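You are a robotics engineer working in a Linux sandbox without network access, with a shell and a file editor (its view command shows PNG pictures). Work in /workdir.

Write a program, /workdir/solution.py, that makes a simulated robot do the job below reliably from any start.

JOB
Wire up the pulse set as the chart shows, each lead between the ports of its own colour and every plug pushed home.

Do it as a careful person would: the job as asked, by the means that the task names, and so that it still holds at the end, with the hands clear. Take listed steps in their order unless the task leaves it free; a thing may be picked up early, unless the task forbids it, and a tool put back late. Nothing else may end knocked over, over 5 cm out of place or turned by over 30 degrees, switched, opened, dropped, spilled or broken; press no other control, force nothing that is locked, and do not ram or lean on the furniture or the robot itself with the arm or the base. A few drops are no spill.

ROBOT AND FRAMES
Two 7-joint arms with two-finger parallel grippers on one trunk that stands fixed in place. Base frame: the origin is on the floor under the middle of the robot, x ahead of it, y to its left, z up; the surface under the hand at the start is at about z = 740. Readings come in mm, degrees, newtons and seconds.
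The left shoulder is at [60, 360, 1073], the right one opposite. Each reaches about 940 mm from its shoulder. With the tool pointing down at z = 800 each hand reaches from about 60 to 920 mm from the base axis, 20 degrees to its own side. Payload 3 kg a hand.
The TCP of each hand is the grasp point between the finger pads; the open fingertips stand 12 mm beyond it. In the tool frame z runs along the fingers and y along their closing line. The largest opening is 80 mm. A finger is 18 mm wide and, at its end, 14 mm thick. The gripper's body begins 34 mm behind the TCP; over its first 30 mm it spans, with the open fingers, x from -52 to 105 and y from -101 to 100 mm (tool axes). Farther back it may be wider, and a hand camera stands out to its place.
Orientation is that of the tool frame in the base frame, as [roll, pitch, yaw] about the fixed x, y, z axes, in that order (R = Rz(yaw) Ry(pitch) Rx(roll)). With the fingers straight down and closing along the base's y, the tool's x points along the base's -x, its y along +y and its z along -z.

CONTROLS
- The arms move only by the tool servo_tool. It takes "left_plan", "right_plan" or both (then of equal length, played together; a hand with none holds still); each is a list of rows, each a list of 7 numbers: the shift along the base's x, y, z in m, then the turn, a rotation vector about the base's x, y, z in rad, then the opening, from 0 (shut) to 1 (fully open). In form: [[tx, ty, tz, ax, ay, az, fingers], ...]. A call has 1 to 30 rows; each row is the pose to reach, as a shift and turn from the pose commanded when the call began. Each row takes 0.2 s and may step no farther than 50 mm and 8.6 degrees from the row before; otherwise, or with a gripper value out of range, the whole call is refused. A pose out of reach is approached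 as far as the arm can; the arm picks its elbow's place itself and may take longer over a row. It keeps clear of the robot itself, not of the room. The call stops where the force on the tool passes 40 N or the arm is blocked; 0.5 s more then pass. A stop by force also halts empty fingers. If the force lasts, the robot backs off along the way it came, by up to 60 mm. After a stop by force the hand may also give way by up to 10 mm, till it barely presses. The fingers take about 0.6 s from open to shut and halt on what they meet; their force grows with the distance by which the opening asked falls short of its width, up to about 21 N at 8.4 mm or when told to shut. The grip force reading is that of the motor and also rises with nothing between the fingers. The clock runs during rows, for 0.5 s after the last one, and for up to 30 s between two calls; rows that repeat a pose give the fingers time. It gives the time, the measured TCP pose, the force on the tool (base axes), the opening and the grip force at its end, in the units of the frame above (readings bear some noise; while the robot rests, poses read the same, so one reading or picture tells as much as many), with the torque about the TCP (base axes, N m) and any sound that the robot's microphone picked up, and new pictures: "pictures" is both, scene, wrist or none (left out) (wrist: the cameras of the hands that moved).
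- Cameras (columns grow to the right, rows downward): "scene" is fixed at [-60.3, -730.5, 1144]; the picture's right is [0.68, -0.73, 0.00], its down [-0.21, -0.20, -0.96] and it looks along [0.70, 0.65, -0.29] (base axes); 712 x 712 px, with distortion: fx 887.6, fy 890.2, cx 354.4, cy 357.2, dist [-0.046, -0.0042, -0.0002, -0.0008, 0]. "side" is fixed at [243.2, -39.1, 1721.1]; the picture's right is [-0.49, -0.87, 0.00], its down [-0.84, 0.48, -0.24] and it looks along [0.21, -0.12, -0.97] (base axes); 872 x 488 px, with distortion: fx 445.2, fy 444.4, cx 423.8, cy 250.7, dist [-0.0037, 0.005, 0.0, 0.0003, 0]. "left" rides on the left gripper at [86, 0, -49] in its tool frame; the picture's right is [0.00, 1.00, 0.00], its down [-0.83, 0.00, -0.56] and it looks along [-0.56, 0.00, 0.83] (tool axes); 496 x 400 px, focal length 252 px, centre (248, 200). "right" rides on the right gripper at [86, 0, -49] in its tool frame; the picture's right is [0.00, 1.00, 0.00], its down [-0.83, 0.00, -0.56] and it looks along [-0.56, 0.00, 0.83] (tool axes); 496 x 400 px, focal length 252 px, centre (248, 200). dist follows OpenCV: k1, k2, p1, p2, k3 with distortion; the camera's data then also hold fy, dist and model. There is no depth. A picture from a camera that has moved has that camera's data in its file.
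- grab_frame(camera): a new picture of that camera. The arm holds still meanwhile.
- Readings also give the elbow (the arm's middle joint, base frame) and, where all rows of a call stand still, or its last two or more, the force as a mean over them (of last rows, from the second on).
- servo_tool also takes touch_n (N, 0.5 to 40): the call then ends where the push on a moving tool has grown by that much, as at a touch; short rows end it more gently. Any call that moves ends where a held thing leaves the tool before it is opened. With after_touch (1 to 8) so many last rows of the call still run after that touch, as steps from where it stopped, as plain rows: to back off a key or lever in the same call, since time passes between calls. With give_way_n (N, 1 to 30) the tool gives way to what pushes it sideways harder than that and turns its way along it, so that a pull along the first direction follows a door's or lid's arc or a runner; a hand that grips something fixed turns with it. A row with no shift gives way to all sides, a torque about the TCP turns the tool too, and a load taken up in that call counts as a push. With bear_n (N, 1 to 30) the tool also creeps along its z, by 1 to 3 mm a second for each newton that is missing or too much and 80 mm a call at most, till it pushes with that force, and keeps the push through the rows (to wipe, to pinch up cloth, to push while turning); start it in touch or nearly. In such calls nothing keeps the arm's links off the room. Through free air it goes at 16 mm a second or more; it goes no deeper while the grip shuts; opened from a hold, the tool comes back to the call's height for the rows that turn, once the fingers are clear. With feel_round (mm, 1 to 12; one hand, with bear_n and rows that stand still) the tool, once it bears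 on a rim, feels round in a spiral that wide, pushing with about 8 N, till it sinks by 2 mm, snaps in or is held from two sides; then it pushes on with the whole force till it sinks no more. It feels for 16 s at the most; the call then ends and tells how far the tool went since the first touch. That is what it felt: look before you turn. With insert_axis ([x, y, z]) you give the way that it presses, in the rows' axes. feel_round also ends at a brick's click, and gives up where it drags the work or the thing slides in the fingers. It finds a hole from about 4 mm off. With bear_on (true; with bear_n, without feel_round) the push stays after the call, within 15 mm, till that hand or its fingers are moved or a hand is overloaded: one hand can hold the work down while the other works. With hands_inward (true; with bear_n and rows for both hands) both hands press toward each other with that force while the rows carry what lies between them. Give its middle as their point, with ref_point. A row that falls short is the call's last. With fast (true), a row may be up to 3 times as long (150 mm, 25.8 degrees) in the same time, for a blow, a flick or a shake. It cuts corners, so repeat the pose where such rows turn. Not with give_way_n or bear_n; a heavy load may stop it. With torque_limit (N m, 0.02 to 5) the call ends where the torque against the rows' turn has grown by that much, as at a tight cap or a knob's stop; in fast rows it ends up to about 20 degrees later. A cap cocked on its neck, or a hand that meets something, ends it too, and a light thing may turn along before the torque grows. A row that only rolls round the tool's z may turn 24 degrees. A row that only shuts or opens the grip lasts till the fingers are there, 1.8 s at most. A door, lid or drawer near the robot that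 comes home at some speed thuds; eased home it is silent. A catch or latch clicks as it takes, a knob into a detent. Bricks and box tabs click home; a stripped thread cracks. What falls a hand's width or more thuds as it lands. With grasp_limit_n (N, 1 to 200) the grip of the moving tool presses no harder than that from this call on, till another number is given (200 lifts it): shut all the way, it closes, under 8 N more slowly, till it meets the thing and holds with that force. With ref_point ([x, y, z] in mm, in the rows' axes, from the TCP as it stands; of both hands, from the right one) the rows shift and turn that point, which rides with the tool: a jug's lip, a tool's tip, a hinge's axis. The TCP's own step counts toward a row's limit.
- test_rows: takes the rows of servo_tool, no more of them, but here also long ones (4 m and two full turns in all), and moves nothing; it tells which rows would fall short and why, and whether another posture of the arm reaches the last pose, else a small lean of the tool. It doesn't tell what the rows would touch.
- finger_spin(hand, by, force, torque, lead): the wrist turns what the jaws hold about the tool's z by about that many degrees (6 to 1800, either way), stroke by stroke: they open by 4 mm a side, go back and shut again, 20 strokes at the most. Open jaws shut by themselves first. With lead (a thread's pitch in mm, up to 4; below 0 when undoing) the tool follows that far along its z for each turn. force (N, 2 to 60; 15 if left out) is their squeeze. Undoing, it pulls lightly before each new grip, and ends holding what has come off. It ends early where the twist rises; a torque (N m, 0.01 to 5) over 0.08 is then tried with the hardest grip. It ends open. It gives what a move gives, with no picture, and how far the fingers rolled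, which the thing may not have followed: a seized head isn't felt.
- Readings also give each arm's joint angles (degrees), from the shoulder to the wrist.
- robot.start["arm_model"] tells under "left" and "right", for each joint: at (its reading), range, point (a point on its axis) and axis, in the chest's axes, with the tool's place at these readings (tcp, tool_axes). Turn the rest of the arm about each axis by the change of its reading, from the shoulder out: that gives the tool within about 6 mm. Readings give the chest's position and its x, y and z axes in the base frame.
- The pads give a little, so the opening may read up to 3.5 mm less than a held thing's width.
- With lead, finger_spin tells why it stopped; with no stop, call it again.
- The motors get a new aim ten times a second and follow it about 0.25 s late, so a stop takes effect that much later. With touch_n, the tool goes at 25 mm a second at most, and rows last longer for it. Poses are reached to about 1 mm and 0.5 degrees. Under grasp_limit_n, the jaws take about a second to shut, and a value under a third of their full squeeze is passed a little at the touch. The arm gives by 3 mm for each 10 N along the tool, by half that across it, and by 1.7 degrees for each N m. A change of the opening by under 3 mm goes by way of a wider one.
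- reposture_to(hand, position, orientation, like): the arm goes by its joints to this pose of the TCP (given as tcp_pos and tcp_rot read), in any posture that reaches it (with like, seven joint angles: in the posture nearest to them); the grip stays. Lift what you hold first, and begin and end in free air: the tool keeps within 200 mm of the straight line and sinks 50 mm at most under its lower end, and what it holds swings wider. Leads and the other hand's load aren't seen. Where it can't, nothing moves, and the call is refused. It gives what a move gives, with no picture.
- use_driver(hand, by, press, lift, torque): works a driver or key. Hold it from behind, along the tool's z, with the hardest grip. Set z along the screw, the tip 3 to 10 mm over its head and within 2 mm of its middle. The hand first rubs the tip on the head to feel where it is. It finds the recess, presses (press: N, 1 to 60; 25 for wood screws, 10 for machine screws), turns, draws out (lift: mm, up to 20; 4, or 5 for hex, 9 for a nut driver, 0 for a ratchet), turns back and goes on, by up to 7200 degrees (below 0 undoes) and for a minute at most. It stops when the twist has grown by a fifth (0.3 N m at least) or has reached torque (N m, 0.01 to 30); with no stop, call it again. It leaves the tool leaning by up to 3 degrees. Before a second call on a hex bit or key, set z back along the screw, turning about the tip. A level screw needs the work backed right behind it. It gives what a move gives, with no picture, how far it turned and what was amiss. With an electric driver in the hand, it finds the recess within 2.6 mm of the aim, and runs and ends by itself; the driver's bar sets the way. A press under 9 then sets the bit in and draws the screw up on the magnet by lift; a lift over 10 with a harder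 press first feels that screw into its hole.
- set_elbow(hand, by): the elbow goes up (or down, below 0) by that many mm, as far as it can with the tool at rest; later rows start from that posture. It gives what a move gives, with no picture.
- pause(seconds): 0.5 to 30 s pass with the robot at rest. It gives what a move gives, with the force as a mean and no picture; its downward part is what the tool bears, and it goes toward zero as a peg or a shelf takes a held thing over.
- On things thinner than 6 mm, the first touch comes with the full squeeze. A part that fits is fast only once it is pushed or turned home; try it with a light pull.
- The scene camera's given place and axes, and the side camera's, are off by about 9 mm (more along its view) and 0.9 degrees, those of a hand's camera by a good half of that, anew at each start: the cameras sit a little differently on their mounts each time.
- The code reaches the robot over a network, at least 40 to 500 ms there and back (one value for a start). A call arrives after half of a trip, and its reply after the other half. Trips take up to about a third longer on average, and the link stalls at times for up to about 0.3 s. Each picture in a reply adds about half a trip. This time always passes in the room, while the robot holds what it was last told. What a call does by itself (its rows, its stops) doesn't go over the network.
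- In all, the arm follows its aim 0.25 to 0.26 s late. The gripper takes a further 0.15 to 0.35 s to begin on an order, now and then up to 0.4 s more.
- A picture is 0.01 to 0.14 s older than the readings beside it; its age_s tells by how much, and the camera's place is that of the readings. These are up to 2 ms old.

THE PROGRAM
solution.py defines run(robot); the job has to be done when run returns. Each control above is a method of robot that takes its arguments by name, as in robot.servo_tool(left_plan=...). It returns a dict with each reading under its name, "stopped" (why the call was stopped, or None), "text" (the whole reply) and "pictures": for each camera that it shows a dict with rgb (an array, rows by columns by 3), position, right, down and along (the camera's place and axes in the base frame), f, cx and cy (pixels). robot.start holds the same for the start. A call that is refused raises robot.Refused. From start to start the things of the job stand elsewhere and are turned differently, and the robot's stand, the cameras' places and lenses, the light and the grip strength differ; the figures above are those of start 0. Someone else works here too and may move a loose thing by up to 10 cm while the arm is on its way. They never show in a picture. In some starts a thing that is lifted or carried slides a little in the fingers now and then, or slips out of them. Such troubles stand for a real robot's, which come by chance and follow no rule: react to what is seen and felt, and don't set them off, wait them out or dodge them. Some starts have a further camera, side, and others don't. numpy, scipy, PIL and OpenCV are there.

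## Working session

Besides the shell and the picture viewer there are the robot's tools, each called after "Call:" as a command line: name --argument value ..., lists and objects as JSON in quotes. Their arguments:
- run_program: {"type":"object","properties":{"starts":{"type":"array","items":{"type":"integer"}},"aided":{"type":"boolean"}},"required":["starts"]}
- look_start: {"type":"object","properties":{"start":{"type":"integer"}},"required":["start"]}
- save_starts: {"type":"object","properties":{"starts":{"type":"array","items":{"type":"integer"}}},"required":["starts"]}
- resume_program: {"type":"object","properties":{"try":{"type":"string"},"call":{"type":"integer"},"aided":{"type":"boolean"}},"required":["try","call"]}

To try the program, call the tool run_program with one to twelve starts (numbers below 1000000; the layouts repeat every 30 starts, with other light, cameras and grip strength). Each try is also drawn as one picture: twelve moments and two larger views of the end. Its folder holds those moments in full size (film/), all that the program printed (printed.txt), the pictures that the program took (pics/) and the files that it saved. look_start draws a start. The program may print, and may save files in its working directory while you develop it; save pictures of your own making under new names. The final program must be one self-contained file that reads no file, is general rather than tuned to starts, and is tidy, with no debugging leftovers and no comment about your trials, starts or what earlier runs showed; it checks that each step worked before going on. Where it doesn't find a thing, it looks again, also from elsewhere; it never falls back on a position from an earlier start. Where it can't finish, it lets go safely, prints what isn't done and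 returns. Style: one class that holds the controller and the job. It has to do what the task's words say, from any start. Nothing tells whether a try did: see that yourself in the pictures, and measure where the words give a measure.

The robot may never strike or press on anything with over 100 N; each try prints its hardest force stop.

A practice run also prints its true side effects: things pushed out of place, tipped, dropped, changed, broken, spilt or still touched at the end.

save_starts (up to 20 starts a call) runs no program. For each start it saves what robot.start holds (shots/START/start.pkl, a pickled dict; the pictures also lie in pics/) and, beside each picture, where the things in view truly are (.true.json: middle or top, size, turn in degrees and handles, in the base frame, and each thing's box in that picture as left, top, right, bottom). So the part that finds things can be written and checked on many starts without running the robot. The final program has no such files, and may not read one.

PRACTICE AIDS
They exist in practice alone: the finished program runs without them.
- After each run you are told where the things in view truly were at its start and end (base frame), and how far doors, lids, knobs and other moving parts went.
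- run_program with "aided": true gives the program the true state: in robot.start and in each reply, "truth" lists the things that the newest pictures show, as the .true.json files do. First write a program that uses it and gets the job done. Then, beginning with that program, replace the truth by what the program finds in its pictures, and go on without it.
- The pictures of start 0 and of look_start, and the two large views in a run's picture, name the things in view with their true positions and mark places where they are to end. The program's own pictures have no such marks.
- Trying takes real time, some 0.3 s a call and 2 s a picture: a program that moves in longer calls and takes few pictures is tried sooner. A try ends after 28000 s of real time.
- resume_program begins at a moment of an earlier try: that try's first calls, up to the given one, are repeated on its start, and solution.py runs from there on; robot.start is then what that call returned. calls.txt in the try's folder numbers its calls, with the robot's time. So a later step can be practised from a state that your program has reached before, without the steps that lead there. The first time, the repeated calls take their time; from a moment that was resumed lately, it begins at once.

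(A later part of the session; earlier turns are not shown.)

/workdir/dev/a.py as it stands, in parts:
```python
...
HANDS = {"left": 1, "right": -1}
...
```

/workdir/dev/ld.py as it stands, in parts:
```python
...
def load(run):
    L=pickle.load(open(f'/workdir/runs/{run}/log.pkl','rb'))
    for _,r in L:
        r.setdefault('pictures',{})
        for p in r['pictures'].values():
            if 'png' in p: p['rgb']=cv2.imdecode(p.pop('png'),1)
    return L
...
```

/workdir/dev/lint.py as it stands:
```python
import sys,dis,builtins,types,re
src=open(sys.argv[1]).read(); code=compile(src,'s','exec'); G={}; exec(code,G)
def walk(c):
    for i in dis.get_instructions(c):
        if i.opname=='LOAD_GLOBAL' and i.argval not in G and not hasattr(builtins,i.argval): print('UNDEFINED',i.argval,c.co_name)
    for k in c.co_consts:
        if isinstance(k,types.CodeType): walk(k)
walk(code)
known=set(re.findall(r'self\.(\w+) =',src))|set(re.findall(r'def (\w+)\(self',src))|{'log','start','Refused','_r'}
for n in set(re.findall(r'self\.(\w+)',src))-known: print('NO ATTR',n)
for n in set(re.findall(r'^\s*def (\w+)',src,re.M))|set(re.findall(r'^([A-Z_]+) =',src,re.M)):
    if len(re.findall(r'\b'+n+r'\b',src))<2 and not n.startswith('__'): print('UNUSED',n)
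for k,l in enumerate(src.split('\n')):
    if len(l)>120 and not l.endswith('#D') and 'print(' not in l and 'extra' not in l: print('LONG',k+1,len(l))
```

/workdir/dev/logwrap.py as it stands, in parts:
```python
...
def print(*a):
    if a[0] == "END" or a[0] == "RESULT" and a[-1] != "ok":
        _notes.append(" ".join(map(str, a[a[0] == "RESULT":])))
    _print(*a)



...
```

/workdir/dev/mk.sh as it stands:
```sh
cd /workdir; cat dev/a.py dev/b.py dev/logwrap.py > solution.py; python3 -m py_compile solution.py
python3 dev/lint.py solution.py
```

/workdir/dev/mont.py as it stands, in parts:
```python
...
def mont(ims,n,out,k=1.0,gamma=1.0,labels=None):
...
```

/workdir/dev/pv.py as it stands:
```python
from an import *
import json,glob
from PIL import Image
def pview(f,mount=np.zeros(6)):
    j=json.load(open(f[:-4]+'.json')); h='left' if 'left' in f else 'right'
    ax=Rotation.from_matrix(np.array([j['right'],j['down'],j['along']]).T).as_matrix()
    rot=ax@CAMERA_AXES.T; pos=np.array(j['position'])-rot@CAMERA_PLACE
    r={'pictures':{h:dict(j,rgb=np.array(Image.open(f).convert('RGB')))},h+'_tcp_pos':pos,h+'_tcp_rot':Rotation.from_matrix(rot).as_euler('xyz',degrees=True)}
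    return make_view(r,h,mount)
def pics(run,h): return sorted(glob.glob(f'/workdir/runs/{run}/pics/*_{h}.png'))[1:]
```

Call:
save_starts --starts '[7000,7001,7002,7003,7004,7005,7006,7007,7008,7009,7010,7011,7012,7013,7014,7015,7016,7017,7018,7019]'

```text
shots/7000: start.pkl, pics/000_scene.true.json, pics/000_right.true.json, pics/000_left.true.json, pics/000_side.true.json
shots/7001: start.pkl, pics/000_scene.true.json, pics/000_right.true.json, pics/000_left.true.json, pics/000_side.true.json
shots/7002: start.pkl, pics/000_scene.true.json, pics/000_right.true.json, pics/000_left.true.json, pics/000_side.true.json
shots/7003: start.pkl, pics/000_scene.true.json, pics/000_right.true.json, pics/000_left.true.json, pics/000_side.true.json
shots/7004: start.pkl, pics/000_scene.true.json, pics/000_right.true.json, pics/000_left.true.json, pics/000_side.true.json
shots/7005: start.pkl, pics/000_scene.true.json, pics/000_right.true.json, pics/000_left.true.json, pics/000_side.true.json
shots/7006: start.pkl, pics/000_scene.true.json, pics/000_right.true.json, pics/000_left.true.json, pics/000_side.true.json
shots/7007: start.pkl, pics/000_scene.true.json, pics/000_right.true.json, pics/000_left.true.json, pics/000_side.true.json
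shots/7008: start.pkl, pics/000_scene.true.json, pics/000_right.true.json, pics/000_left.true.json, pics/000_side.true.json
shots/7009: start.pkl, pics/000_scene.true.json, pics/000_right.true.json, pics/000_left.true.json, pics/000_side.true.json
shots/7010: start.pkl, pics/000_scene.true.json, pics/000_right.true.json, pics/000_left.true.json, pics/000_side.true.json
shots/7011: start.pkl, pics/000_scene.true.json, pics/000_right.true.json, pics/000_left.true.json, pics/000_side.true.json
shots/7012: start.pkl, pics/000_scene.true.json, pics/000_right.true.json, pics/000_left.true.json, pics/000_side.true.json
shots/7013: start.pkl, pics/000_scene.true.json, pics/000_right.true.json, pics/000_left.true.json, pics/000_side.true.json
shots/7014: start.pkl, pics/000_scene.true.json, pics/000_right.true.json, pics/000_left.true.json, pics/000_side.true.json
shots/7015: start.pkl, pics/000_scene.true.json, pics/000_right.true.json, pics/000_left.true.json, pics/000_side.true.json
shots/7016: start.pkl, pics/000_scene.true.json, pics/000_right.true.json, pics/000_left.true.json, pics/000_side.true.json
shots/7017: start.pkl, pics/000_scene.true.json, pics/000_right.true.json, pics/000_left.true.json, pics/000_side.true.json
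shots/7018: start.pkl, pics/000_scene.true.json, pics/000_right.true.json, pics/000_left.true.json, pics/000_side.true.json
shots/7019: start.pkl, pics/000_scene.true.json, pics/000_right.true.json, pics/000_left.true.json, pics/000_side.true.json
```

Call:
save_starts --starts '[7020,7021,7022,7023,7024,7025,7026,7027,7028,7029,7030,7031,7032,7033,7034,7035,7036,7037,7038,7039]'

```text
shots/7020: start.pkl, pics/000_scene.true.json, pics/000_right.true.json, pics/000_left.true.json, pics/000_side.true.json
shots/7021: start.pkl, pics/000_scene.true.json, pics/000_right.true.json, pics/000_left.true.json, pics/000_side.true.json
shots/7022: start.pkl, pics/000_scene.true.json, pics/000_right.true.json, pics/000_left.true.json, pics/000_side.true.json
shots/7023: start.pkl, pics/000_scene.true.json, pics/000_right.true.json, pics/000_left.true.json, pics/000_side.true.json
shots/7024: start.pkl, pics/000_scene.true.json, pics/000_right.true.json, pics/000_left.true.json, pics/000_side.true.json
shots/7025: start.pkl, pics/000_scene.true.json, pics/000_right.true.json, pics/000_left.true.json, pics/000_side.true.json
shots/7026: start.pkl, pics/000_scene.true.json, pics/000_right.true.json, pics/000_left.true.json, pics/000_side.true.json
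shots/7027: start.pkl, pics/000_scene.true.json, pics/000_right.true.json, pics/000_left.true.json, pics/000_side.true.json
shots/7028: start.pkl, pics/000_scene.true.json, pics/000_right.true.json, pics/000_left.true.json, pics/000_side.true.json
shots/7029: start.pkl, pics/000_scene.true.json, pics/000_right.true.json, pics/000_left.true.json, pics/000_side.true.json
shots/7030: start.pkl, pics/000_scene.true.json, pics/000_right.true.json, pics/000_left.true.json, pics/000_side.true.json
shots/7031: start.pkl, pics/000_scene.true.json, pics/000_right.true.json, pics/000_left.true.json, pics/000_side.true.json
shots/7032: start.pkl, pics/000_scene.true.json, pics/000_right.true.json, pics/000_left.true.json, pics/000_side.true.json
shots/7033: start.pkl, pics/000_scene.true.json, pics/000_right.true.json, pics/000_left.true.json, pics/000_side.true.json
shots/7034: start.pkl, pics/000_scene.true.json, pics/000_right.true.json, pics/000_left.true.json, pics/000_side.true.json
shots/7035: start.pkl, pics/000_scene.true.json, pics/000_right.true.json, pics/000_left.true.json, pics/000_side.true.json
shots/7036: start.pkl, pics/000_scene.true.json, pics/000_right.true.json, pics/000_left.true.json, pics/000_side.true.json
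shots/7037: start.pkl, pics/000_scene.true.json, pics/000_right.true.json, pics/000_left.true.json, pics/000_side.true.json
shots/7038: start.pkl, pics/000_scene.true.json, pics/000_right.true.json, pics/000_left.true.json, pics/000_side.true.json
shots/7039: start.pkl, pics/000_scene.true.json, pics/000_right.true.json, pics/000_left.true.json, pics/000_side.true.json
```

Call:
save_starts --starts '[7040,7041,7042,7043,7044,7045,7046,7047,7048,7049,7050,7051,7052,7053,7054,7055,7056,7057,7058,7059]'

```text
shots/7040: start.pkl, pics/000_scene.true.json, pics/000_right.true.json, pics/000_left.true.json, pics/000_side.true.json
shots/7041: start.pkl, pics/000_scene.true.json, pics/000_right.true.json, pics/000_left.true.json, pics/000_side.true.json
shots/7042: start.pkl, pics/000_scene.true.json, pics/000_right.true.json, pics/000_left.true.json, pics/000_side.true.json
shots/7043: start.pkl, pics/000_scene.true.json, pics/000_right.true.json, pics/000_left.true.json, pics/000_side.true.json
shots/7044: start.pkl, pics/000_scene.true.json, pics/000_right.true.json, pics/000_left.true.json, pics/000_side.true.json
shots/7045: start.pkl, pics/000_scene.true.json, pics/000_right.true.json, pics/000_left.true.json, pics/000_side.true.json
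shots/7046: start.pkl, pics/000_scene.true.json, pics/000_right.true.json, pics/000_left.true.json, pics/000_side.true.json
shots/7047: start.pkl, pics/000_scene.true.json, pics/000_right.true.json, pics/000_left.true.json, pics/000_side.true.json
shots/7048: start.pkl, pics/000_scene.true.json, pics/000_right.true.json, pics/000_left.true.json, pics/000_side.true.json
shots/7049: start.pkl, pics/000_scene.true.json, pics/000_right.true.json, pics/000_left.true.json, pics/000_side.true.json
shots/7050: start.pkl, pics/000_scene.true.json, pics/000_right.true.json, pics/000_left.true.json, pics/000_side.true.json
shots/7051: start.pkl, pics/000_scene.true.json, pics/000_right.true.json, pics/000_left.true.json, pics/000_side.true.json
shots/7052: start.pkl, pics/000_scene.true.json, pics/000_right.true.json, pics/000_left.true.json, pics/000_side.true.json
shots/7053: start.pkl, pics/000_scene.true.json, pics/000_right.true.json, pics/000_left.true.json, pics/000_side.true.json
shots/7054: start.pkl, pics/000_scene.true.json, pics/000_right.true.json, pics/000_left.true.json, pics/000_side.true.json
shots/7055: start.pkl, pics/000_scene.true.json, pics/000_right.true.json, pics/000_left.true.json, pics/000_side.true.json
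shots/7056: start.pkl, pics/000_scene.true.json, pics/000_right.true.json, pics/000_left.true.json, pics/000_side.true.json
shots/7057: start.pkl, pics/000_scene.true.json, pics/000_right.true.json, pics/000_left.true.json, pics/000_side.true.json
shots/7058: start.pkl, pics/000_scene.true.json, pics/000_right.true.json, pics/000_left.true.json, pics/000_side.true.json
shots/7059: start.pkl, pics/000_scene.true.json, pics/000_right.true.json, pics/000_left.true.json, pics/000_side.true.json
```

Call:
save_starts --starts '[7060,7061,7062,7063,7064,7065,7066,7067,7068,7069,7070,7071,7072,7073,7074,7075,7076,7077,7078,7079]'

```text
shots/7060: start.pkl, pics/000_scene.true.json, pics/000_right.true.json, pics/000_left.true.json, pics/000_side.true.json
shots/7061: start.pkl, pics/000_scene.true.json, pics/000_right.true.json, pics/000_left.true.json, pics/000_side.true.json
shots/7062: start.pkl, pics/000_scene.true.json, pics/000_right.true.json, pics/000_left.true.json, pics/000_side.true.json
shots/7063: start.pkl, pics/000_scene.true.json, pics/000_right.true.json, pics/000_left.true.json, pics/000_side.true.json
shots/7064: start.pkl, pics/000_scene.true.json, pics/000_right.true.json, pics/000_left.true.json, pics/000_side.true.json
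shots/7065: start.pkl, pics/000_scene.true.json, pics/000_right.true.json, pics/000_left.true.json, pics/000_side.true.json
shots/7066: start.pkl, pics/000_scene.true.json, pics/000_right.true.json, pics/000_left.true.json, pics/000_side.true.json
shots/7067: start.pkl, pics/000_scene.true.json, pics/000_right.true.json, pics/000_left.true.json, pics/000_side.true.json
shots/7068: start.pkl, pics/000_scene.true.json, pics/000_right.true.json, pics/000_left.true.json, pics/000_side.true.json
shots/7069: start.pkl, pics/000_scene.true.json, pics/000_right.true.json, pics/000_left.true.json, pics/000_side.true.json
shots/7070: start.pkl, pics/000_scene.true.json, pics/000_right.true.json, pics/000_left.true.json, pics/000_side.true.json
shots/7071: start.pkl, pics/000_scene.true.json, pics/000_right.true.json, pics/000_left.true.json, pics/000_side.true.json
shots/7072: start.pkl, pics/000_scene.true.json, pics/000_right.true.json, pics/000_left.true.json, pics/000_side.true.json
shots/7073: start.pkl, pics/000_scene.true.json, pics/000_right.true.json, pics/000_left.true.json, pics/000_side.true.json
shots/7074: start.pkl, pics/000_scene.true.json, pics/000_right.true.json, pics/000_left.true.json, pics/000_side.true.json
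shots/7075: start.pkl, pics/000_scene.true.json, pics/000_right.true.json, pics/000_left.true.json, pics/000_side.true.json
shots/7076: start.pkl, pics/000_scene.true.json, pics/000_right.true.json, pics/000_left.true.json, pics/000_side.true.json
shots/7077: start.pkl, pics/000_scene.true.json, pics/000_right.true.json, pics/000_left.true.json, pics/000_side.true.json
shots/7078: start.pkl, pics/000_scene.true.json, pics/000_right.true.json, pics/000_left.true.json, pics/000_side.true.json
shots/7079: start.pkl, pics/000_scene.true.json, pics/000_right.true.json, pics/000_left.true.json, pics/000_side.true.json
```

Call:
save_starts --starts '[7080,7081,7082,7083,7084,7085,7086,7087,7088,7089,7090,7091,7092,7093,7094,7095,7096,7097,7098,7099]'

```text
shots/7080: start.pkl, pics/000_scene.true.json, pics/000_right.true.json, pics/000_left.true.json, pics/000_side.true.json
shots/7081: start.pkl, pics/000_scene.true.json, pics/000_right.true.json, pics/000_left.true.json, pics/000_side.true.json
shots/7082: start.pkl, pics/000_scene.true.json, pics/000_right.true.json, pics/000_left.true.json, pics/000_side.true.json
shots/7083: start.pkl, pics/000_scene.true.json, pics/000_right.true.json, pics/000_left.true.json, pics/000_side.true.json
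shots/7084: start.pkl, pics/000_scene.true.json, pics/000_right.true.json, pics/000_left.true.json, pics/000_side.true.json
shots/7085: start.pkl, pics/000_scene.true.json, pics/000_right.true.json, pics/000_left.true.json, pics/000_side.true.json
shots/7086: start.pkl, pics/000_scene.true.json, pics/000_right.true.json, pics/000_left.true.json, pics/000_side.true.json
shots/7087: start.pkl, pics/000_scene.true.json, pics/000_right.true.json, pics/000_left.true.json, pics/000_side.true.json
shots/7088: start.pkl, pics/000_scene.true.json, pics/000_right.true.json, pics/000_left.true.json, pics/000_side.true.json
shots/7089: start.pkl, pics/000_scene.true.json, pics/000_right.true.json, pics/000_left.true.json, pics/000_side.true.json
shots/7090: start.pkl, pics/000_scene.true.json, pics/000_right.true.json, pics/000_left.true.json, pics/000_side.true.json
shots/7091: start.pkl, pics/000_scene.true.json, pics/000_right.true.json, pics/000_left.true.json, pics/000_side.true.json
shots/7092: start.pkl, pics/000_scene.true.json, pics/000_right.true.json, pics/000_left.true.json, pics/000_side.true.json
shots/7093: start.pkl, pics/000_scene.true.json, pics/000_right.true.json, pics/000_left.true.json, pics/000_side.true.json
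shots/7094: start.pkl, pics/000_scene.true.json, pics/000_right.true.json, pics/000_left.true.json, pics/000_side.true.json
shots/7095: start.pkl, pics/000_scene.true.json, pics/000_right.true.json, pics/000_left.true.json, pics/000_side.true.json
shots/7096: start.pkl, pics/000_scene.true.json, pics/000_right.true.json, pics/000_left.true.json, pics/000_side.true.json
shots/7097: start.pkl, pics/000_scene.true.json, pics/000_right.true.json, pics/000_left.true.json, pics/000_side.true.json
shots/7098: start.pkl, pics/000_scene.true.json, pics/000_right.true.json, pics/000_left.true.json, pics/000_side.true.json
shots/7099: start.pkl, pics/000_scene.true.json, pics/000_right.true.json, pics/000_left.true.json, pics/000_side.true.json
```

Call:
save_starts --starts '[7100,7101,7102,7103,7104,7105,7106,7107,7108,7109,7110,7111,7112,7113,7114,7115,7116,7117,7118,7119]'

```text
shots/7100: start.pkl, pics/000_scene.true.json, pics/000_right.true.json, pics/000_left.true.json, pics/000_side.true.json
shots/7101: start.pkl, pics/000_scene.true.json, pics/000_right.true.json, pics/000_left.true.json, pics/000_side.true.json
shots/7102: start.pkl, pics/000_scene.true.json, pics/000_right.true.json, pics/000_left.true.json, pics/000_side.true.json
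shots/7103: start.pkl, pics/000_scene.true.json, pics/000_right.true.json, pics/000_left.true.json, pics/000_side.true.json
shots/7104: start.pkl, pics/000_scene.true.json, pics/000_right.true.json, pics/000_left.true.json, pics/000_side.true.json
shots/7105: start.pkl, pics/000_scene.true.json, pics/000_right.true.json, pics/000_left.true.json, pics/000_side.true.json
shots/7106: start.pkl, pics/000_scene.true.json, pics/000_right.true.json, pics/000_left.true.json, pics/000_side.true.json
shots/7107: start.pkl, pics/000_scene.true.json, pics/000_right.true.json, pics/000_left.true.json, pics/000_side.true.json
shots/7108: start.pkl, pics/000_scene.true.json, pics/000_right.true.json, pics/000_left.true.json, pics/000_side.true.json
shots/7109: start.pkl, pics/000_scene.true.json, pics/000_right.true.json, pics/000_left.true.json, pics/000_side.true.json
shots/7110: start.pkl, pics/000_scene.true.json, pics/000_right.true.json, pics/000_left.true.json, pics/000_side.true.json
shots/7111: start.pkl, pics/000_scene.true.json, pics/000_right.true.json, pics/000_left.true.json, pics/000_side.true.json
shots/7112: start.pkl, pics/000_scene.true.json, pics/000_right.true.json, pics/000_left.true.json, pics/000_side.true.json
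shots/7113: start.pkl, pics/000_scene.true.json, pics/000_right.true.json, pics/000_left.true.json, pics/000_side.true.json
shots/7114: start.pkl, pics/000_scene.true.json, pics/000_right.true.json, pics/000_left.true.json, pics/000_side.true.json
shots/7115: start.pkl, pics/000_scene.true.json, pics/000_right.true.json, pics/000_left.true.json, pics/000_side.true.json
shots/7116: start.pkl, pics/000_scene.true.json, pics/000_right.true.json, pics/000_left.true.json, pics/000_side.true.json
shots/7117: start.pkl, pics/000_scene.true.json, pics/000_right.true.json, pics/000_left.true.json, pics/000_side.true.json
shots/7118: start.pkl, pics/000_scene.true.json, pics/000_right.true.json, pics/000_left.true.json, pics/000_side.true.json
shots/7119: start.pkl, pics/000_scene.true.json, pics/000_right.true.json, pics/000_left.true.json, pics/000_side.true.json
```

```bash
cd /workdir/dev; export OMP_NUM_THREADS=1; cat > screen.py <<'E'
from pv import *
import pickle
rows=[];ims=[]
for s in range(7000,7120):
    st=pickle.load(open(f'/workdir/shots/{s}/start.pkl','rb'))
    for h in HANDS:
        p=st['pictures'][h]; rgb=p['rgb'].astype(np.float32)+2; g=rgb.mean(2)
        tint=(rgb/g[...,None]).reshape(-1,3); tint=np.median(tint[np.ptp(tint,axis=1)<.4],0)
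        noise=np.median(np.abs(g-cv2.blur(g,(3,3))))/np.median(g)
        G=lambda s:np.percentile(np.hypot(*np.gradient(cv2.GaussianBlur(g,(0,0),s))),99.5)
        rows.append((s,h,np.median(g),np.log(tint[0]/tint[2]),np.log(tint[1]**2/tint[0]/tint[2]),noise,G(.5)/G(2),p['f'])); ims.append(p['rgb'])
A=np.array([r[2:] for r in rows]);sel=[]
for j,n in enumerate(('bright','warm','green','noise','sharp','f')):
    o=np.argsort(A[:,j]); print(n,np.median(A[:,j]).round(3),[(rows[i][0],rows[i][1][0],round(A[i,j],3)) for i in [*o[:3],*o[-3:]]]); sel+=[o[0],o[-1]]
mont([ims[i] for i in sel],6,'m.png',.4,1,[rows[i][0] for i in sel])
E
python3 screen.py; sh mk.sh
```

```text
bright 96.333 [(7076, 'l', 60.333), (7076, 'r', 70.667), (7041, 'r', 72.333), (7064, 'l', 133.333), (7025, 'l', 140.667), (7096, 'l', 141.333)]
warm 0.016 [(7045, 'r', -0.224), (7102, 'r', -0.151), (7102, 'l', -0.144), (7101, 'l', 0.189), (7094, 'l', 0.19), (7019, 'l', 0.221)]
green 0.054 [(7062, 'l', -0.046), (7002, 'r', -0.014), (7119, 'l', -0.011), (7071, 'r', 0.125), (7071, 'l', 0.125), (7045, 'r', 0.141)]
noise 0.006 [(7109, 'l', 0.004), (7075, 'l', 0.005), (7100, 'l', 0.005), (7071, 'l', 0.009), (7110, 'l', 0.009), (7076, 'l', 0.009)]
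sharp 2.532 [(7086, 'r', 1.791), (7088, 'r', 1.83), (7010, 'r', 1.853), (7089, 'l', 3.463), (7070, 'r', 3.475), (7015, 'l', 3.484)]
f 251.8 [(7000, 'l', 251.8), (7000, 'r', 251.8), (7001, 'l', 251.8), (7118, 'r', 251.8), (7119, 'l', 251.8), (7119, 'r', 251.8)]
```

View /workdir/dev/m.png

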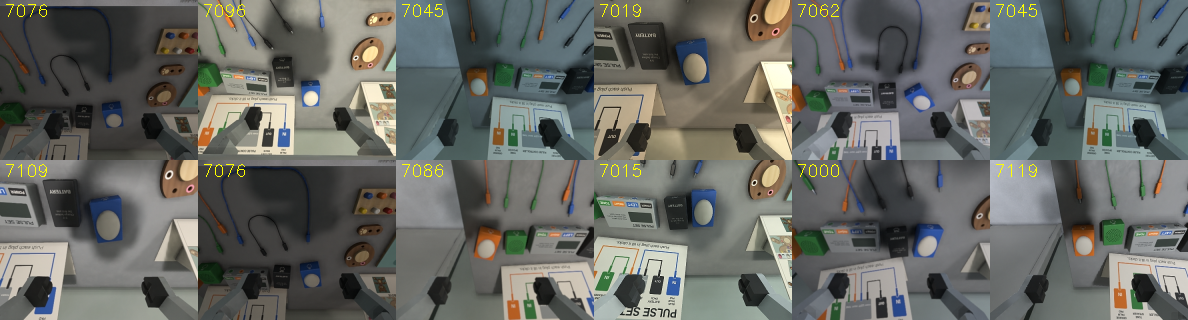

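Call:
run_program --starts '[6008,7076,7096,7045,7019,7062,7086,7015,7088,7071,7025,7102]'

```text
start 6008: the program ran to its end; ended at 2099 s after 829 calls; force stops 0; side effects: none; picture: runs/049_start6008/film.png
truly, at the start (base frame, mm): black lead middle [434.0, 152.0, 743.0]; black plug middle [520.0, 95.0, 746.0], turned -97.0 degrees; black plug middle [531.0, 188.0, 746.0], turned -97.0 degrees; blue lead middle [324.0, 130.0, 743.0]; blue plug middle [464.0, -4.0, 746.0], turned -92.0 degrees; blue plug middle [480.0, 244.0, 746.0], turned -94.0 degrees; orange lead middle [371.0, -76.0, 742.0]; orange plug middle [560.0, -34.0, 746.0], turned -118.0 degrees; orange plug middle [444.0, -254.0, 746.0], turned -118.0 degrees; green lead middle [440.0, -162.0, 743.0]; green plug middle [520.0, -93.0, 746.0], turned -76.0 degrees; green plug middle [543.0, -183.0, 746.0], turned -76.0 degrees; blue palm pad middle [667.0, 266.0, 770.0], turned -85.0 degrees; orange palm pad middle [660.0, -289.0, 770.0], turned -96.0 degrees; battery pack middle [675.0, 144.0, 763.0], turned -87.0 degrees; tone speaker middle [659.0, -179.0, 765.0], turned -98.0 degrees
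truly, at the end (base frame, mm): black lead middle [432.0, 109.0, 743.0]; black plug middle [511.0, 70.0, 746.0], turned -85.0 degrees; black plug middle [537.0, 137.0, 746.0], turned -91.0 degrees; blue lead middle [398.0, 122.0, 742.0]; blue plug middle [565.0, 4.0, 746.0], turned -86.0 degrees; blue plug middle [525.0, 255.0, 746.0], turned -87.0 degrees; orange lead middle [451.0, -135.0, 748.0]; orange plug middle [609.0, -38.0, 766.0], turned -87.0 degrees; orange plug middle [582.0, -281.0, 766.0], turned -96.0 degrees; green lead middle [514.0, -123.0, 754.0]; green plug middle [611.0, -84.0, 766.0], turned -87.0 degrees; green plug middle [605.0, -170.0, 766.0], turned -98.0 degrees; red peg middle [370.0, 463.0, 761.0], turned 90.0 degrees; purple peg middle [370.0, 499.0, 761.0], turned 90.0 degrees; white peg middle [370.0, 427.0, 761.0], turned 90.0 degrees; pink peg middle [330.0, 463.0, 761.0], turned 90.0 degrees
                                                                                                                                                                                                                                                                                                                                                                                                                                                                                                                                                                                                                                                                                                                                                                                                                                                                                                                                                                                                                                                                                                                                                                                                                                                                                                                                                                                                                                                                                                              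                                                                                                                                                                                                                                                                                                                                                                                                                                                            
of the plug; ('blue', 'controller') the port is not clear in front of the plug; ('black', 'box') the port is not clear in front of the plug; ('blue', 'box') the port is not clear in front of the plug; ('black', 'controller') the port is not clear in front of the plug; ('blue', 'controller') the port is not clear in front of the plug; ('black', 'box') the port is not clear in front of the plug; ('black', 'controller') the port is not clear in front of the plug; ('blue', 'box') the port is not clear in front of the plug; ('blue', 'controller') the port is not clear in front of the plug; END 4 32

start 7076: the program ran to its end; ended at 706 s after 245 calls; force stops 0; side effects: none; picture: runs/049_start7076/film.png
truly, at the start (base frame, mm): black lead middle [593.0, 184.0, 743.0]; black plug middle [694.0, 167.0, 746.0], turned -73.0 degrees; black plug middle [667.0, 256.0, 746.0], turned -73.0 degrees; blue lead middle [484.0, 212.0, 742.0]; blue plug middle [637.0, 93.0, 746.0], turned -88.0 degrees; blue plug middle [628.0, 342.0, 746.0], turned -88.0 degrees; orange lead middle [474.0, -107.0, 742.0]; orange plug middle [591.0, 47.0, 746.0], turned -77.0 degrees; orange plug middle [646.0, -196.0, 746.0], turned -77.0 degrees; green lead middle [583.0, -45.0, 743.0]; green plug middle [680.0, -1.0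, 746.0], turned -92.0 degrees; green plug middle [677.0, -94.0, 746.0], turned -92.0 degrees; yellow peg middle [520.0, 491.0, 761.0], turned 90.0 degrees; blue peg middle [480.0, 491.0, 761.0], turned 90.0 degrees; white peg middle [520.0, 527.0, 761.0], turned 90.0 degrees; orange peg middle [480.0, 527.0, 761.0], turned 90.0 degrees
truly, at the end (base frame, mm): black lead middle [681.0, 188.0, 753.0]; black plug middle [783.0, 146.0, 765.0], turned -89.0 degrees; black plug middle [759.0, 237.0, 766.0], turned -95.0 degrees; blue lead middle [617.0, 212.0, 749.0]; blue plug middle [786.0, 100.0, 766.0], turned -90.0 degrees; blue plug middle [744.0, 349.0, 766.0], turned -79.0 degrees; orange lead middle [623.0, -64.0, 749.0]; orange plug middle [786.0, 54.0, 766.0], turned -91.0 degrees; orange plug middle [756.0, -189.0, 766.0], turned -101.0 degrees; green lead middle [674.0, -30.0, 753.0]; green plug middle [786.0, 8.0, 766.0], turned -90.0 degrees; green plug middle [745.0, -85.0, 766.0], turned -87.0 degrees; blue peg middle [480.0, 491.0, 761.0], turned 90.0 degrees; orange peg middle [480.0, 527.0, 761.0], turned 90.0 degrees; pink peg middle [480.0, 563.0, 761.0], turned 90.0 degrees; yellow peg middle [520.0, 491.0, 761.0], turned 90.0 degrees
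                                                                                                                                                                                                                                                                                                                                                                                                                                                                                                                                                                                                                                                                                                                                                                                                                                                                                                                                                                                                                                                                                                                                                                                                                                                                                                                                                                                                                                                                                                                                                                                                                                                                                                                                                                                                                                                                                                                                                                                                                                                                                                                                                                                                                                                                                                                                                                                                                                                                                                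                                                                                           
END 8 0

start 7096: the program ran to its end; ended at 709 s after 252 calls; force stops 0; side effects: none; picture: runs/049_start7096/film.png
truly, at the start (base frame, mm): black lead middle [471.0, 117.0, 743.0]; black plug middle [572.0, 135.0, 746.0], turned -53.0 degrees; black plug middle [516.0, 210.0, 746.0], turned -53.0 degrees; blue lead middle [391.0, 162.0, 742.0]; blue plug middle [566.0, 79.0, 746.0], turned -76.0 degrees; blue plug middle [504.0, 320.0, 746.0], turned -76.0 degrees; orange lead middle [403.0, -140.0, 742.0]; orange plug middle [505.0, 24.0, 746.0], turned -72.0 degrees; orange plug middle [582.0, -213.0, 746.0], turned -72.0 degrees; green lead middle [499.0, -82.0, 743.0]; green plug middle [596.0, -41.0, 746.0], turned -93.0 degrees; green plug middle [591.0, -134.0, 746.0], turned -93.0 degrees; tone speaker middle [695.0, -132.0, 765.0], turned -90.0 degrees; battery pack middle [682.0, 188.0, 763.0], turned -87.0 degrees; orange palm pad middle [733.0, -229.0, 770.0], turned -89.0 degrees; blue palm pad middle [798.0, 304.0, 770.0], turned -85.0 degrees
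truly, at the end (base frame, mm): black lead middle [552.0, 130.0, 754.0]; black plug middle [671.0, 106.0, 767.0], turned -96.0 degrees; black plug middle [607.0, 185.0, 766.0], turned -87.0 degrees; blue lead middle [545.0, 187.0, 749.0]; blue plug middle [668.0, 60.0, 766.0], turned -97.0 degrees; blue plug middle [720.0, 297.0, 766.0], turned -85.0 degrees; orange lead middle [513.0, -114.0, 749.0]; orange plug middle [662.0, 14.0, 766.0], turned -97.0 degrees; orange plug middle [657.0, -230.0, 766.0], turned -89.0 degrees; green lead middle [555.0, -74.0, 753.0]; green plug middle [657.0, -31.0, 766.0], turned -97.0 degrees; green plug middle [638.0, -132.0, 766.0], turned -90.0 degrees; white peg middle [420.0, 477.0, 761.0], turned 90.0 degrees; yellow peg middle [420.0, 441.0, 761.0], turned 90.0 degrees; red peg middle [420.0, 513.0, 761.0], turned 90.0 degrees; orange peg middle [380.0, 477.0, 761.0], turned 90.0 degrees
                                                                                                                                                                                                                                                                                                                                                                                                                                                                                                                                                                                                                                                                                                                                                                                                                                                                                                                                                                                                                                                                                                                                                                                                                                                                                                                                                                                                                                                                                                            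                                                                                                                                                                                                                                                                                                                                                                                                                                                                                                                                                                                                                                                                                                                                                                                                                                                                                                                                                                                                                                                                               
END 8 0

start 7045: the program ran to its end; ended at 615 s after 233 calls; force stops 0; side effects: none; picture: runs/049_start7045/film.png
truly, at the start (base frame, mm): black lead middle [429.0, 79.0, 743.0]; black plug middle [500.0, 5.0, 746.0], turned -110.0 degrees; black plug middle [531.0, 92.0, 746.0], turned -110.0 degrees; blue lead middle [339.0, 132.0, 742.0]; blue plug middle [412.0, -47.0, 746.0], turned -118.0 degrees; blue plug middle [529.0, 173.0, 746.0], turned -118.0 degrees; orange lead middle [333.0, -235.0, 742.0]; orange plug middle [479.0, -108.0, 746.0], turned -89.0 degrees; orange plug middle [484.0, -357.0, 746.0], turned -89.0 degrees; green lead middle [406.0, -200.0, 743.0]; green plug middle [507.0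, -169.0, 746.0], turned -99.0 degrees; green plug middle [492.0, -261.0, 746.0], turned -99.0 degrees; battery pack middle [670.0, 96.0, 763.0], turned -87.0 degrees; blue palm pad middle [654.0, 194.0, 770.0], turned -89.0 degrees; pulse controller middle [667.0, -76.0, 765.0], turned -94.0 degrees; tone speaker middle [636.0, -238.0, 765.0], turned -96.0 degrees
truly, at the end (base frame, mm): black lead middle [509.0, 43.0, 754.0]; black plug middle [605.0, -2.0, 766.0], turned -95.0 degrees; black plug middle [596.0, 91.0, 767.0], turned -87.0 degrees; blue lead middle [442.0, 70.0, 749.0]; blue plug middle [604.0, -48.0, 766.0], turned -95.0 degrees; blue plug middle [579.0, 191.0, 766.0], turned -89.0 degrees; orange lead middle [455.0, -231.0, 749.0]; orange plug middle [600.0, -94.0, 766.0], turned -95.0 degrees; orange plug middle [602.0, -353.0, 766.0], turned -89.0 degrees; green lead middle [495.0, -175.0, 754.0]; green plug middle [596.0, -139.0, 766.0], turned -95.0 degrees; green plug middle [580.0, -232.0, 766.0], turned -96.0 degrees; purple peg middle [370.0, 449.0, 761.0], turned 90.0 degrees; red peg middle [370.0, 413.0, 761.0], turned 90.0 degrees; green peg middle [330.0, 449.0, 761.0], turned 90.0 degrees; pink peg middle [330.0, 413.0, 761.0], turned 90.0 degrees
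                                                                                                                                                                                                                                                                                                                                                                                                                                                                                                                                                                                                                                                                                                                                                                                                                                                                                                                                                                                                                                                                                                                                                                                                                                                                                                                                                                                                                                                                                                                                                                                                                                                                                                                                                                                                                                                                                                                                                                                                                                                                                                                                                                                                                                                                                                                                                                                                                                                                                                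                                                                                           
END 8 0

start 7019: the program ran to its end; ended at 668 s after 240 calls; force stops 0; side effects: none; picture: runs/049_start7019/film.png
truly, at the start (base frame, mm): black lead middle [361.0, 103.0, 743.0]; black plug middle [458.0, 66.0, 746.0], turned -84.0 degrees; black plug middle [449.0, 158.0, 746.0], turned -84.0 degrees; blue lead middle [282.0, 185.0, 742.0]; blue plug middle [385.0, 21.0, 746.0], turned -108.0 degrees; blue plug middle [461.0, 258.0, 746.0], turned -108.0 degrees; orange lead middle [335.0, -189.0, 742.0]; orange plug middle [461.0, -43.0, 746.0], turned -81.0 degrees; orange plug middle [501.0, -289.0, 746.0], turned -81.0 degrees; green lead middle [332.0, -129.0, 743.0]; green plug middle [430.0, -90.0, 746.0], turned -95.0 degrees; green plug middle [423.0, -183.0, 746.0], turned -95.0 degrees; blue palm pad middle [636.0, 268.0, 770.0], turned -81.0 degrees; battery pack middle [588.0, 148.0, 763.0], turned -90.0 degrees; tone speaker middle [578.0, -181.0, 765.0], turned -86.0 degrees; bear body middle [508.0, 454.0, 754.0], turned -82.0 degrees
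truly, at the end (base frame, mm): black lead middle [432.0, 99.0, 754.0]; black plug middle [530.0, 53.0, 766.0], turned -94.0 degrees; black plug middle [515.0, 148.0, 766.0], turned -90.0 degrees; blue lead middle [398.0, 145.0, 749.0]; blue plug middle [529.0, 7.0, 766.0], turned -94.0 degrees; blue plug middle [561.0, 256.0, 766.0], turned -81.0 degrees; orange lead middle [398.0, -171.0, 749.0]; orange plug middle [526.0, -39.0, 766.0], turned -94.0 degrees; orange plug middle [564.0, -291.0, 766.0], turned -103.0 degrees; green lead middle [432.0, -136.0, 753.0]; green plug middle [523.0, -85.0, 766.0], turned -94.0 degrees; green plug middle [528.0, -185.0, 766.0], turned -86.0 degrees; bear arm middle [393.0, 450.0, 748.0], turned -86.0 degrees; red peg middle [320.0, 463.0, 761.0], turned 90.0 degrees; purple peg middle [320.0, 499.0, 761.0], turned 90.0 degrees; white peg middle [320.0, 427.0, 761.0], turned 90.0 degrees
                                                                                                                                                                                                                                                                                                                                                                                                                                                                                                                                                                                                                                                                                                                                                                                                                                                                                                                                                                                                                                                                                                                                                                                                                                                                                                                                                                                                                                                                                                             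                                                                                                                                                                                                                                                                                                                                                                                                                                                                                                                                                                                                                                                                                                                                                                                                                                                                                                                                                                                                                                                                              
END 8 0

start 7062: the program ran to its end; ended at 667 s after 257 calls; force stops 0; side effects: none; picture: runs/049_start7062/film.png
truly, at the start (base frame, mm): black lead middle [526.0, 154.0, 743.0]; black plug middle [610.0, 95.0, 746.0], turned -99.0 degrees; black plug middle [624.0, 186.0, 746.0], turned -99.0 degrees; blue lead middle [457.0, 119.0, 742.0]; blue plug middle [602.0, -9.0, 746.0], turned -91.0 degrees; blue plug middle [608.0, 240.0, 746.0], turned -91.0 degrees; orange lead middle [464.0, -165.0, 742.0]; orange plug middle [611.0, -40.0, 746.0], turned -90.0 degrees; orange plug middle [612.0, -289.0, 746.0], turned -90.0 degrees; green lead middle [524.0, -156.0, 743.0]; green plug middle [629.0, -141.0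, 746.0], turned -108.0 degrees; green plug middle [600.0, -229.0, 746.0], turned -108.0 degrees; battery pack middle [749.0, 134.0, 763.0], turned -87.0 degrees; yellow peg middle [470.0, 391.0, 761.0], turned 90.0 degrees; orange palm pad middle [759.0, -310.0, 770.0], turned -100.0 degrees; blue peg middle [430.0, 391.0, 761.0], turned 90.0 degrees
truly, at the end (base frame, mm): black lead middle [583.0, 88.0, 754.0]; black plug middle [674.0, 48.0, 766.0], turned -90.0 degrees; black plug middle [676.0, 129.0, 766.0], turned -87.0 degrees; blue lead middle [542.0, 98.0, 749.0]; blue plug middle [675.0, 2.0, 766.0], turned -91.0 degrees; blue plug middle [703.0, 230.0, 766.0], turned -52.0 degrees; orange lead middle [531.0, -161.0, 749.0]; orange plug middle [674.0, -44.0, 766.0], turned -91.0 degrees; orange plug middle [685.0, -295.0, 766.0], turned -101.0 degrees; green lead middle [606.0, -141.0, 754.0]; green plug middle [673.0, -90.0, 766.0], turned -91.0 degrees; green plug middle [722.0, -174.0, 766.0], turned -98.0 degrees; pink peg middle [430.0, 463.0, 761.0], turned 90.0 degrees; green peg middle [430.0, 499.0, 761.0], turned 90.0 degrees; red peg middle [470.0, 463.0, 761.0], turned 90.0 degrees; purple peg middle [470.0, 499.0, 761.0], turned 90.0 degrees
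                                                                                                                                                                                                                                                                                                                                                                                                                                                                                                                                                                                                                                                                                                                                                                                                                                                                                                                                                                                                                                                                                                                                                                                                                                                                                                                                                                                                                                                                                                                                                                                                                                                                                                                                                                                                                                                                                                                                                                                                                                                                                                                                                                                                                                                                                                                                                                                                                                                                                                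                          
('orange', 'controller') something lay on the plug or beside it; END 8 1

start 7086: the program ran to its end; ended at 670 s after 246 calls; force stops 0; side effects: none; picture: runs/049_start7086/film.png
truly, at the start (base frame, mm): black lead middle [501.0, 174.0, 743.0]; black plug middle [588.0, 119.0, 746.0], turned -95.0 degrees; black plug middle [597.0, 212.0, 746.0], turned -95.0 degrees; blue lead middle [451.0, 137.0, 742.0]; blue plug middle [624.0, 51.0, 746.0], turned -77.0 degrees; blue plug middle [566.0, 293.0, 746.0], turned -77.0 degrees; orange lead middle [437.0, -116.0, 742.0]; orange plug middle [579.0, 15.0, 746.0], turned -87.0 degrees; orange plug middle [591.0, -234.0, 746.0], turned -87.0 degrees; green lead middle [512.0, -122.0, 743.0]; green plug middle [609.0, -81.0, 746.0], turned -94.0 degrees; green plug middle [604.0, -174.0, 746.0], turned -94.0 degrees; orange palm pad middle [762.0, -244.0, 770.0], turned -105.0 degrees; tone speaker middle [751.0, -131.0, 765.0], turned -90.0 degrees; yellow peg middle [470.0, 441.0, 761.0], turned 90.0 degrees; blue peg middle [430.0, 441.0, 761.0], turned 90.0 degrees
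truly, at the end (base frame, mm): black lead middle [588.0, 154.0, 753.0]; black plug middle [672.0, 92.0, 766.0], turned -90.0 degrees; black plug middle [682.0, 196.0, 766.0], turned -102.0 degrees; blue lead middle [525.0, 170.0, 749.0]; blue plug middle [674.0, 46.0, 766.0], turned -90.0 degrees; blue plug middle [672.0, 300.0, 766.0], turned -86.0 degrees; orange lead middle [531.0, -103.0, 749.0]; orange plug middle [673.0, 1.0, 766.0], turned -91.0 degrees; orange plug middle [689.0, -222.0, 766.0], turned -105.0 degrees; green lead middle [591.0, -94.0, 753.0]; green plug middle [673.0, -45.0, 766.0], turned -91.0 degrees; green plug middle [695.0, -130.0, 766.0], turned -90.0 degrees; orange peg middle [430.0, 477.0, 761.0], turned 90.0 degrees; pink peg middle [430.0, 513.0, 761.0], turned 90.0 degrees; blue peg middle [430.0, 441.0, 761.0], turned 90.0 degrees; white peg middle [470.0, 477.0, 761.0], turned 90.0 degrees
                                                                                                                                                                                                                                                                                                                                                                                                                                                                                                                                                                                                                                                                                                                                                                                                                                                                                                                                                                                                                                                                                                                                                                                                                                                                                                                                                                                                                                                                                                             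                                                                                                                                                                                                                                                                                                                                                                                                                                                                                                                                                                                                                                                                                                                                                                                                                                                                                                                                                                                                                                                                              
END 8 0

start 7015: the program ran to its end; ended at 615 s after 239 calls; force stops 0; side effects: none; picture: runs/049_start7015/film.png
truly, at the start (base frame, mm): black lead middle [429.0, 79.0, 743.0]; black plug middle [500.0, 5.0, 746.0], turned -110.0 degrees; black plug middle [531.0, 92.0, 746.0], turned -110.0 degrees; blue lead middle [339.0, 132.0, 742.0]; blue plug middle [412.0, -47.0, 746.0], turned -118.0 degrees; blue plug middle [529.0, 173.0, 746.0], turned -118.0 degrees; orange lead middle [333.0, -235.0, 742.0]; orange plug middle [479.0, -108.0, 746.0], turned -89.0 degrees; orange plug middle [484.0, -357.0, 746.0], turned -89.0 degrees; green lead middle [406.0, -200.0, 743.0]; green plug middle [507.0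, -169.0, 746.0], turned -99.0 degrees; green plug middle [492.0, -261.0, 746.0], turned -99.0 degrees; tone speaker middle [636.0, -238.0, 765.0], turned -96.0 degrees; orange palm pad middle [679.0, -352.0, 770.0], turned -89.0 degrees; blue palm pad middle [654.0, 194.0, 770.0], turned -89.0 degrees; battery pack middle [670.0, 96.0, 763.0], turned -87.0 degrees
truly, at the end (base frame, mm): black lead middle [509.0, 42.0, 754.0]; black plug middle [604.0, -4.0, 766.0], turned -94.0 degrees; black plug middle [596.0, 92.0, 766.0], turned -87.0 degrees; blue lead middle [441.0, 70.0, 749.0]; blue plug middle [603.0, -50.0, 766.0], turned -94.0 degrees; blue plug middle [577.0, 191.0, 766.0], turned -88.0 degrees; orange lead middle [455.0, -232.0, 749.0]; orange plug middle [600.0, -96.0, 766.0], turned -94.0 degrees; orange plug middle [603.0, -354.0, 766.0], turned -89.0 degrees; green lead middle [495.0, -177.0, 753.0]; green plug middle [597.0, -141.0, 766.0], turned -94.0 degrees; green plug middle [580.0, -234.0, 766.0], turned -96.0 degrees; purple peg middle [370.0, 449.0, 761.0], turned 90.0 degrees; red peg middle [370.0, 413.0, 761.0], turned 90.0 degrees; green peg middle [330.0, 449.0, 761.0], turned 90.0 degrees; pink peg middle [330.0, 413.0, 761.0], turned 90.0 degrees
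                                                                                                                                                                                                                                                                                                                                                                                                                                                                                                                                                                                                                                                                                                                                                                                                                                                                                                                                                                                                                                                                                                                                                                                                                                                                                                                                                                                                                                                                                                                                                                                                                                                                                                                                                                                                                                                                                                                                                                                                                                                                                                                                                                                                                                                                                                                                                                                                                                                                                                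                                                                                           
END 8 0

start 7088: the program ran to its end; ended at 600 s after 235 calls; force stops 0; side effects: none; picture: runs/049_start7088/film.png
truly, at the start (base frame, mm): black lead middle [434.0, 152.0, 743.0]; black plug middle [520.0, 95.0, 746.0], turned -97.0 degrees; black plug middle [531.0, 188.0, 746.0], turned -97.0 degrees; blue lead middle [324.0, 129.0, 743.0]; blue plug middle [464.0, -5.0, 746.0], turned -92.0 degrees; blue plug middle [480.0, 244.0, 746.0], turned -94.0 degrees; orange lead middle [371.0, -76.0, 742.0]; orange plug middle [560.0, -34.0, 746.0], turned -118.0 degrees; orange plug middle [444.0, -254.0, 746.0], turned -118.0 degrees; green lead middle [440.0, -162.0, 743.0]; green plug middle [520.0, -93.0, 746.0], turned -76.0 degrees; green plug middle [543.0, -184.0, 746.0], turned -76.0 degrees; orange palm pad middle [660.0, -289.0, 770.0], turned -96.0 degrees; tone speaker middle [659.0, -179.0, 765.0], turned -98.0 degrees; blue palm pad middle [667.0, 265.0, 770.0], turned -85.0 degrees; battery pack middle [675.0, 144.0, 763.0], turned -87.0 degrees
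truly, at the end (base frame, mm): black lead middle [512.0, 94.0, 753.0]; black plug middle [605.0, 57.0, 766.0], turned -89.0 degrees; black plug middle [602.0, 139.0, 766.0], turned -87.0 degrees; blue lead middle [451.0, 127.0, 749.0]; blue plug middle [607.0, 11.0, 766.0], turned -90.0 degrees; blue plug middle [592.0, 258.0, 766.0], turned -85.0 degrees; orange lead middle [452.0, -130.0, 749.0]; orange plug middle [607.0, -35.0, 766.0], turned -90.0 degrees; orange plug middle [584.0, -281.0, 766.0], turned -96.0 degrees; green lead middle [511.0, -121.0, 753.0]; green plug middle [608.0, -81.0, 766.0], turned -90.0 degrees; green plug middle [603.0, -172.0, 766.0], turned -98.0 degrees; red peg middle [370.0, 463.0, 761.0], turned 90.0 degrees; purple peg middle [370.0, 499.0, 761.0], turned 90.0 degrees; white peg middle [370.0, 427.0, 761.0], turned 90.0 degrees; bear arm middle [443.0, 450.0, 748.0], turned -86.0 degrees
                                                                                                                                                                                                                                                                                                                                                                                                                                                                                                                                                                                                                                                                                                                                                                                                                                                                                                                                                                                                                                                                                                                                                                                                                                                                                                                                                                                                                                                                                                             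                                                                                                                                                                                                                                                                                                                                                                                                                                                                                                                                                                                                                                                                                                                                                                                                                                                                                                                                                                                                                                                                              
END 8 0

start 7071: the program ran to its end; ended at 701 s after 247 calls; force stops 0; side effects: none; picture: runs/049_start7071/film.png
truly, at the start (base frame, mm): black lead middle [520.0, 24.0, 743.0]; black plug middle [605.0, -35.0, 746.0], turned -98.0 degrees; black plug middle [617.0, 58.0, 746.0], turned -98.0 degrees; blue lead middle [448.0, 55.0, 742.0]; blue plug middle [563.0, -100.0, 746.0], turned -103.0 degrees; blue plug middle [620.0, 143.0, 746.0], turned -103.0 degrees; orange lead middle [462.0, -295.0, 742.0]; orange plug middle [588.0, -149.0, 746.0], turned -81.0 degrees; orange plug middle [628.0, -395.0, 746.0], turned -81.0 degrees; green lead middle [509.0, -297.0, 743.0]; green plug middle [571.0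, -211.0, 746.0], turned -62.0 degrees; green plug middle [615.0, -293.0, 746.0], turned -62.0 degrees; tone speaker middle [745.0, -282.0, 765.0], turned -90.0 degrees; blue peg middle [430.0, 291.0, 761.0], turned 90.0 degrees; yellow peg middle [470.0, 291.0, 761.0], turned 90.0 degrees; orange palm pad middle [749.0, -383.0, 770.0], turned -96.0 degrees
truly, at the end (base frame, mm): black lead middle [583.0, -8.0, 754.0]; black plug middle [665.0, -57.0, 766.0], turned -80.0 degrees; black plug middle [680.0, 44.0, 766.0], turned -89.0 degrees; blue lead middle [535.0, 23.0, 749.0]; blue plug middle [675.0, -102.0, 766.0], turned -80.0 degrees; blue plug middle [688.0, 142.0, 766.0], turned -87.0 degrees; orange lead middle [526.0, -266.0, 749.0]; orange plug middle [682.0, -147.0, 766.0], turned -81.0 degrees; orange plug middle [671.0, -375.0, 766.0], turned -96.0 degrees; green lead middle [594.0, -243.0, 753.0]; green plug middle [690.0, -192.0, 766.0], turned -81.0 degrees; green plug middle [687.0, -282.0, 766.0], turned -90.0 degrees; green peg middle [430.0, 399.0, 761.0], turned 90.0 degrees; purple peg middle [470.0, 399.0, 761.0], turned 90.0 degrees; pink peg middle [430.0, 363.0, 761.0], turned 90.0 degrees; red peg middle [470.0, 363.0, 761.0], turned 90.0 degrees
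                                                                                                                                                                                                                                                                                                                                                                                                                                                                                                                                                                                                                                                                                                                                                                                                                                                                                                                                                                                                                                                                                                                                                                                                                                                                                                                                                                                                                                                                                                                                                                                                                                                                                                                                                                                                                                                                                                                                                                                                                                                                                                                                                                                                                                                                                                                                                                                                                                                                                                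                                                                                           
END 8 0

start 7025: the program ran to its end; ended at 768 s after 301 calls; force stops 0; side effects: none; picture: runs/049_start7025/film.png
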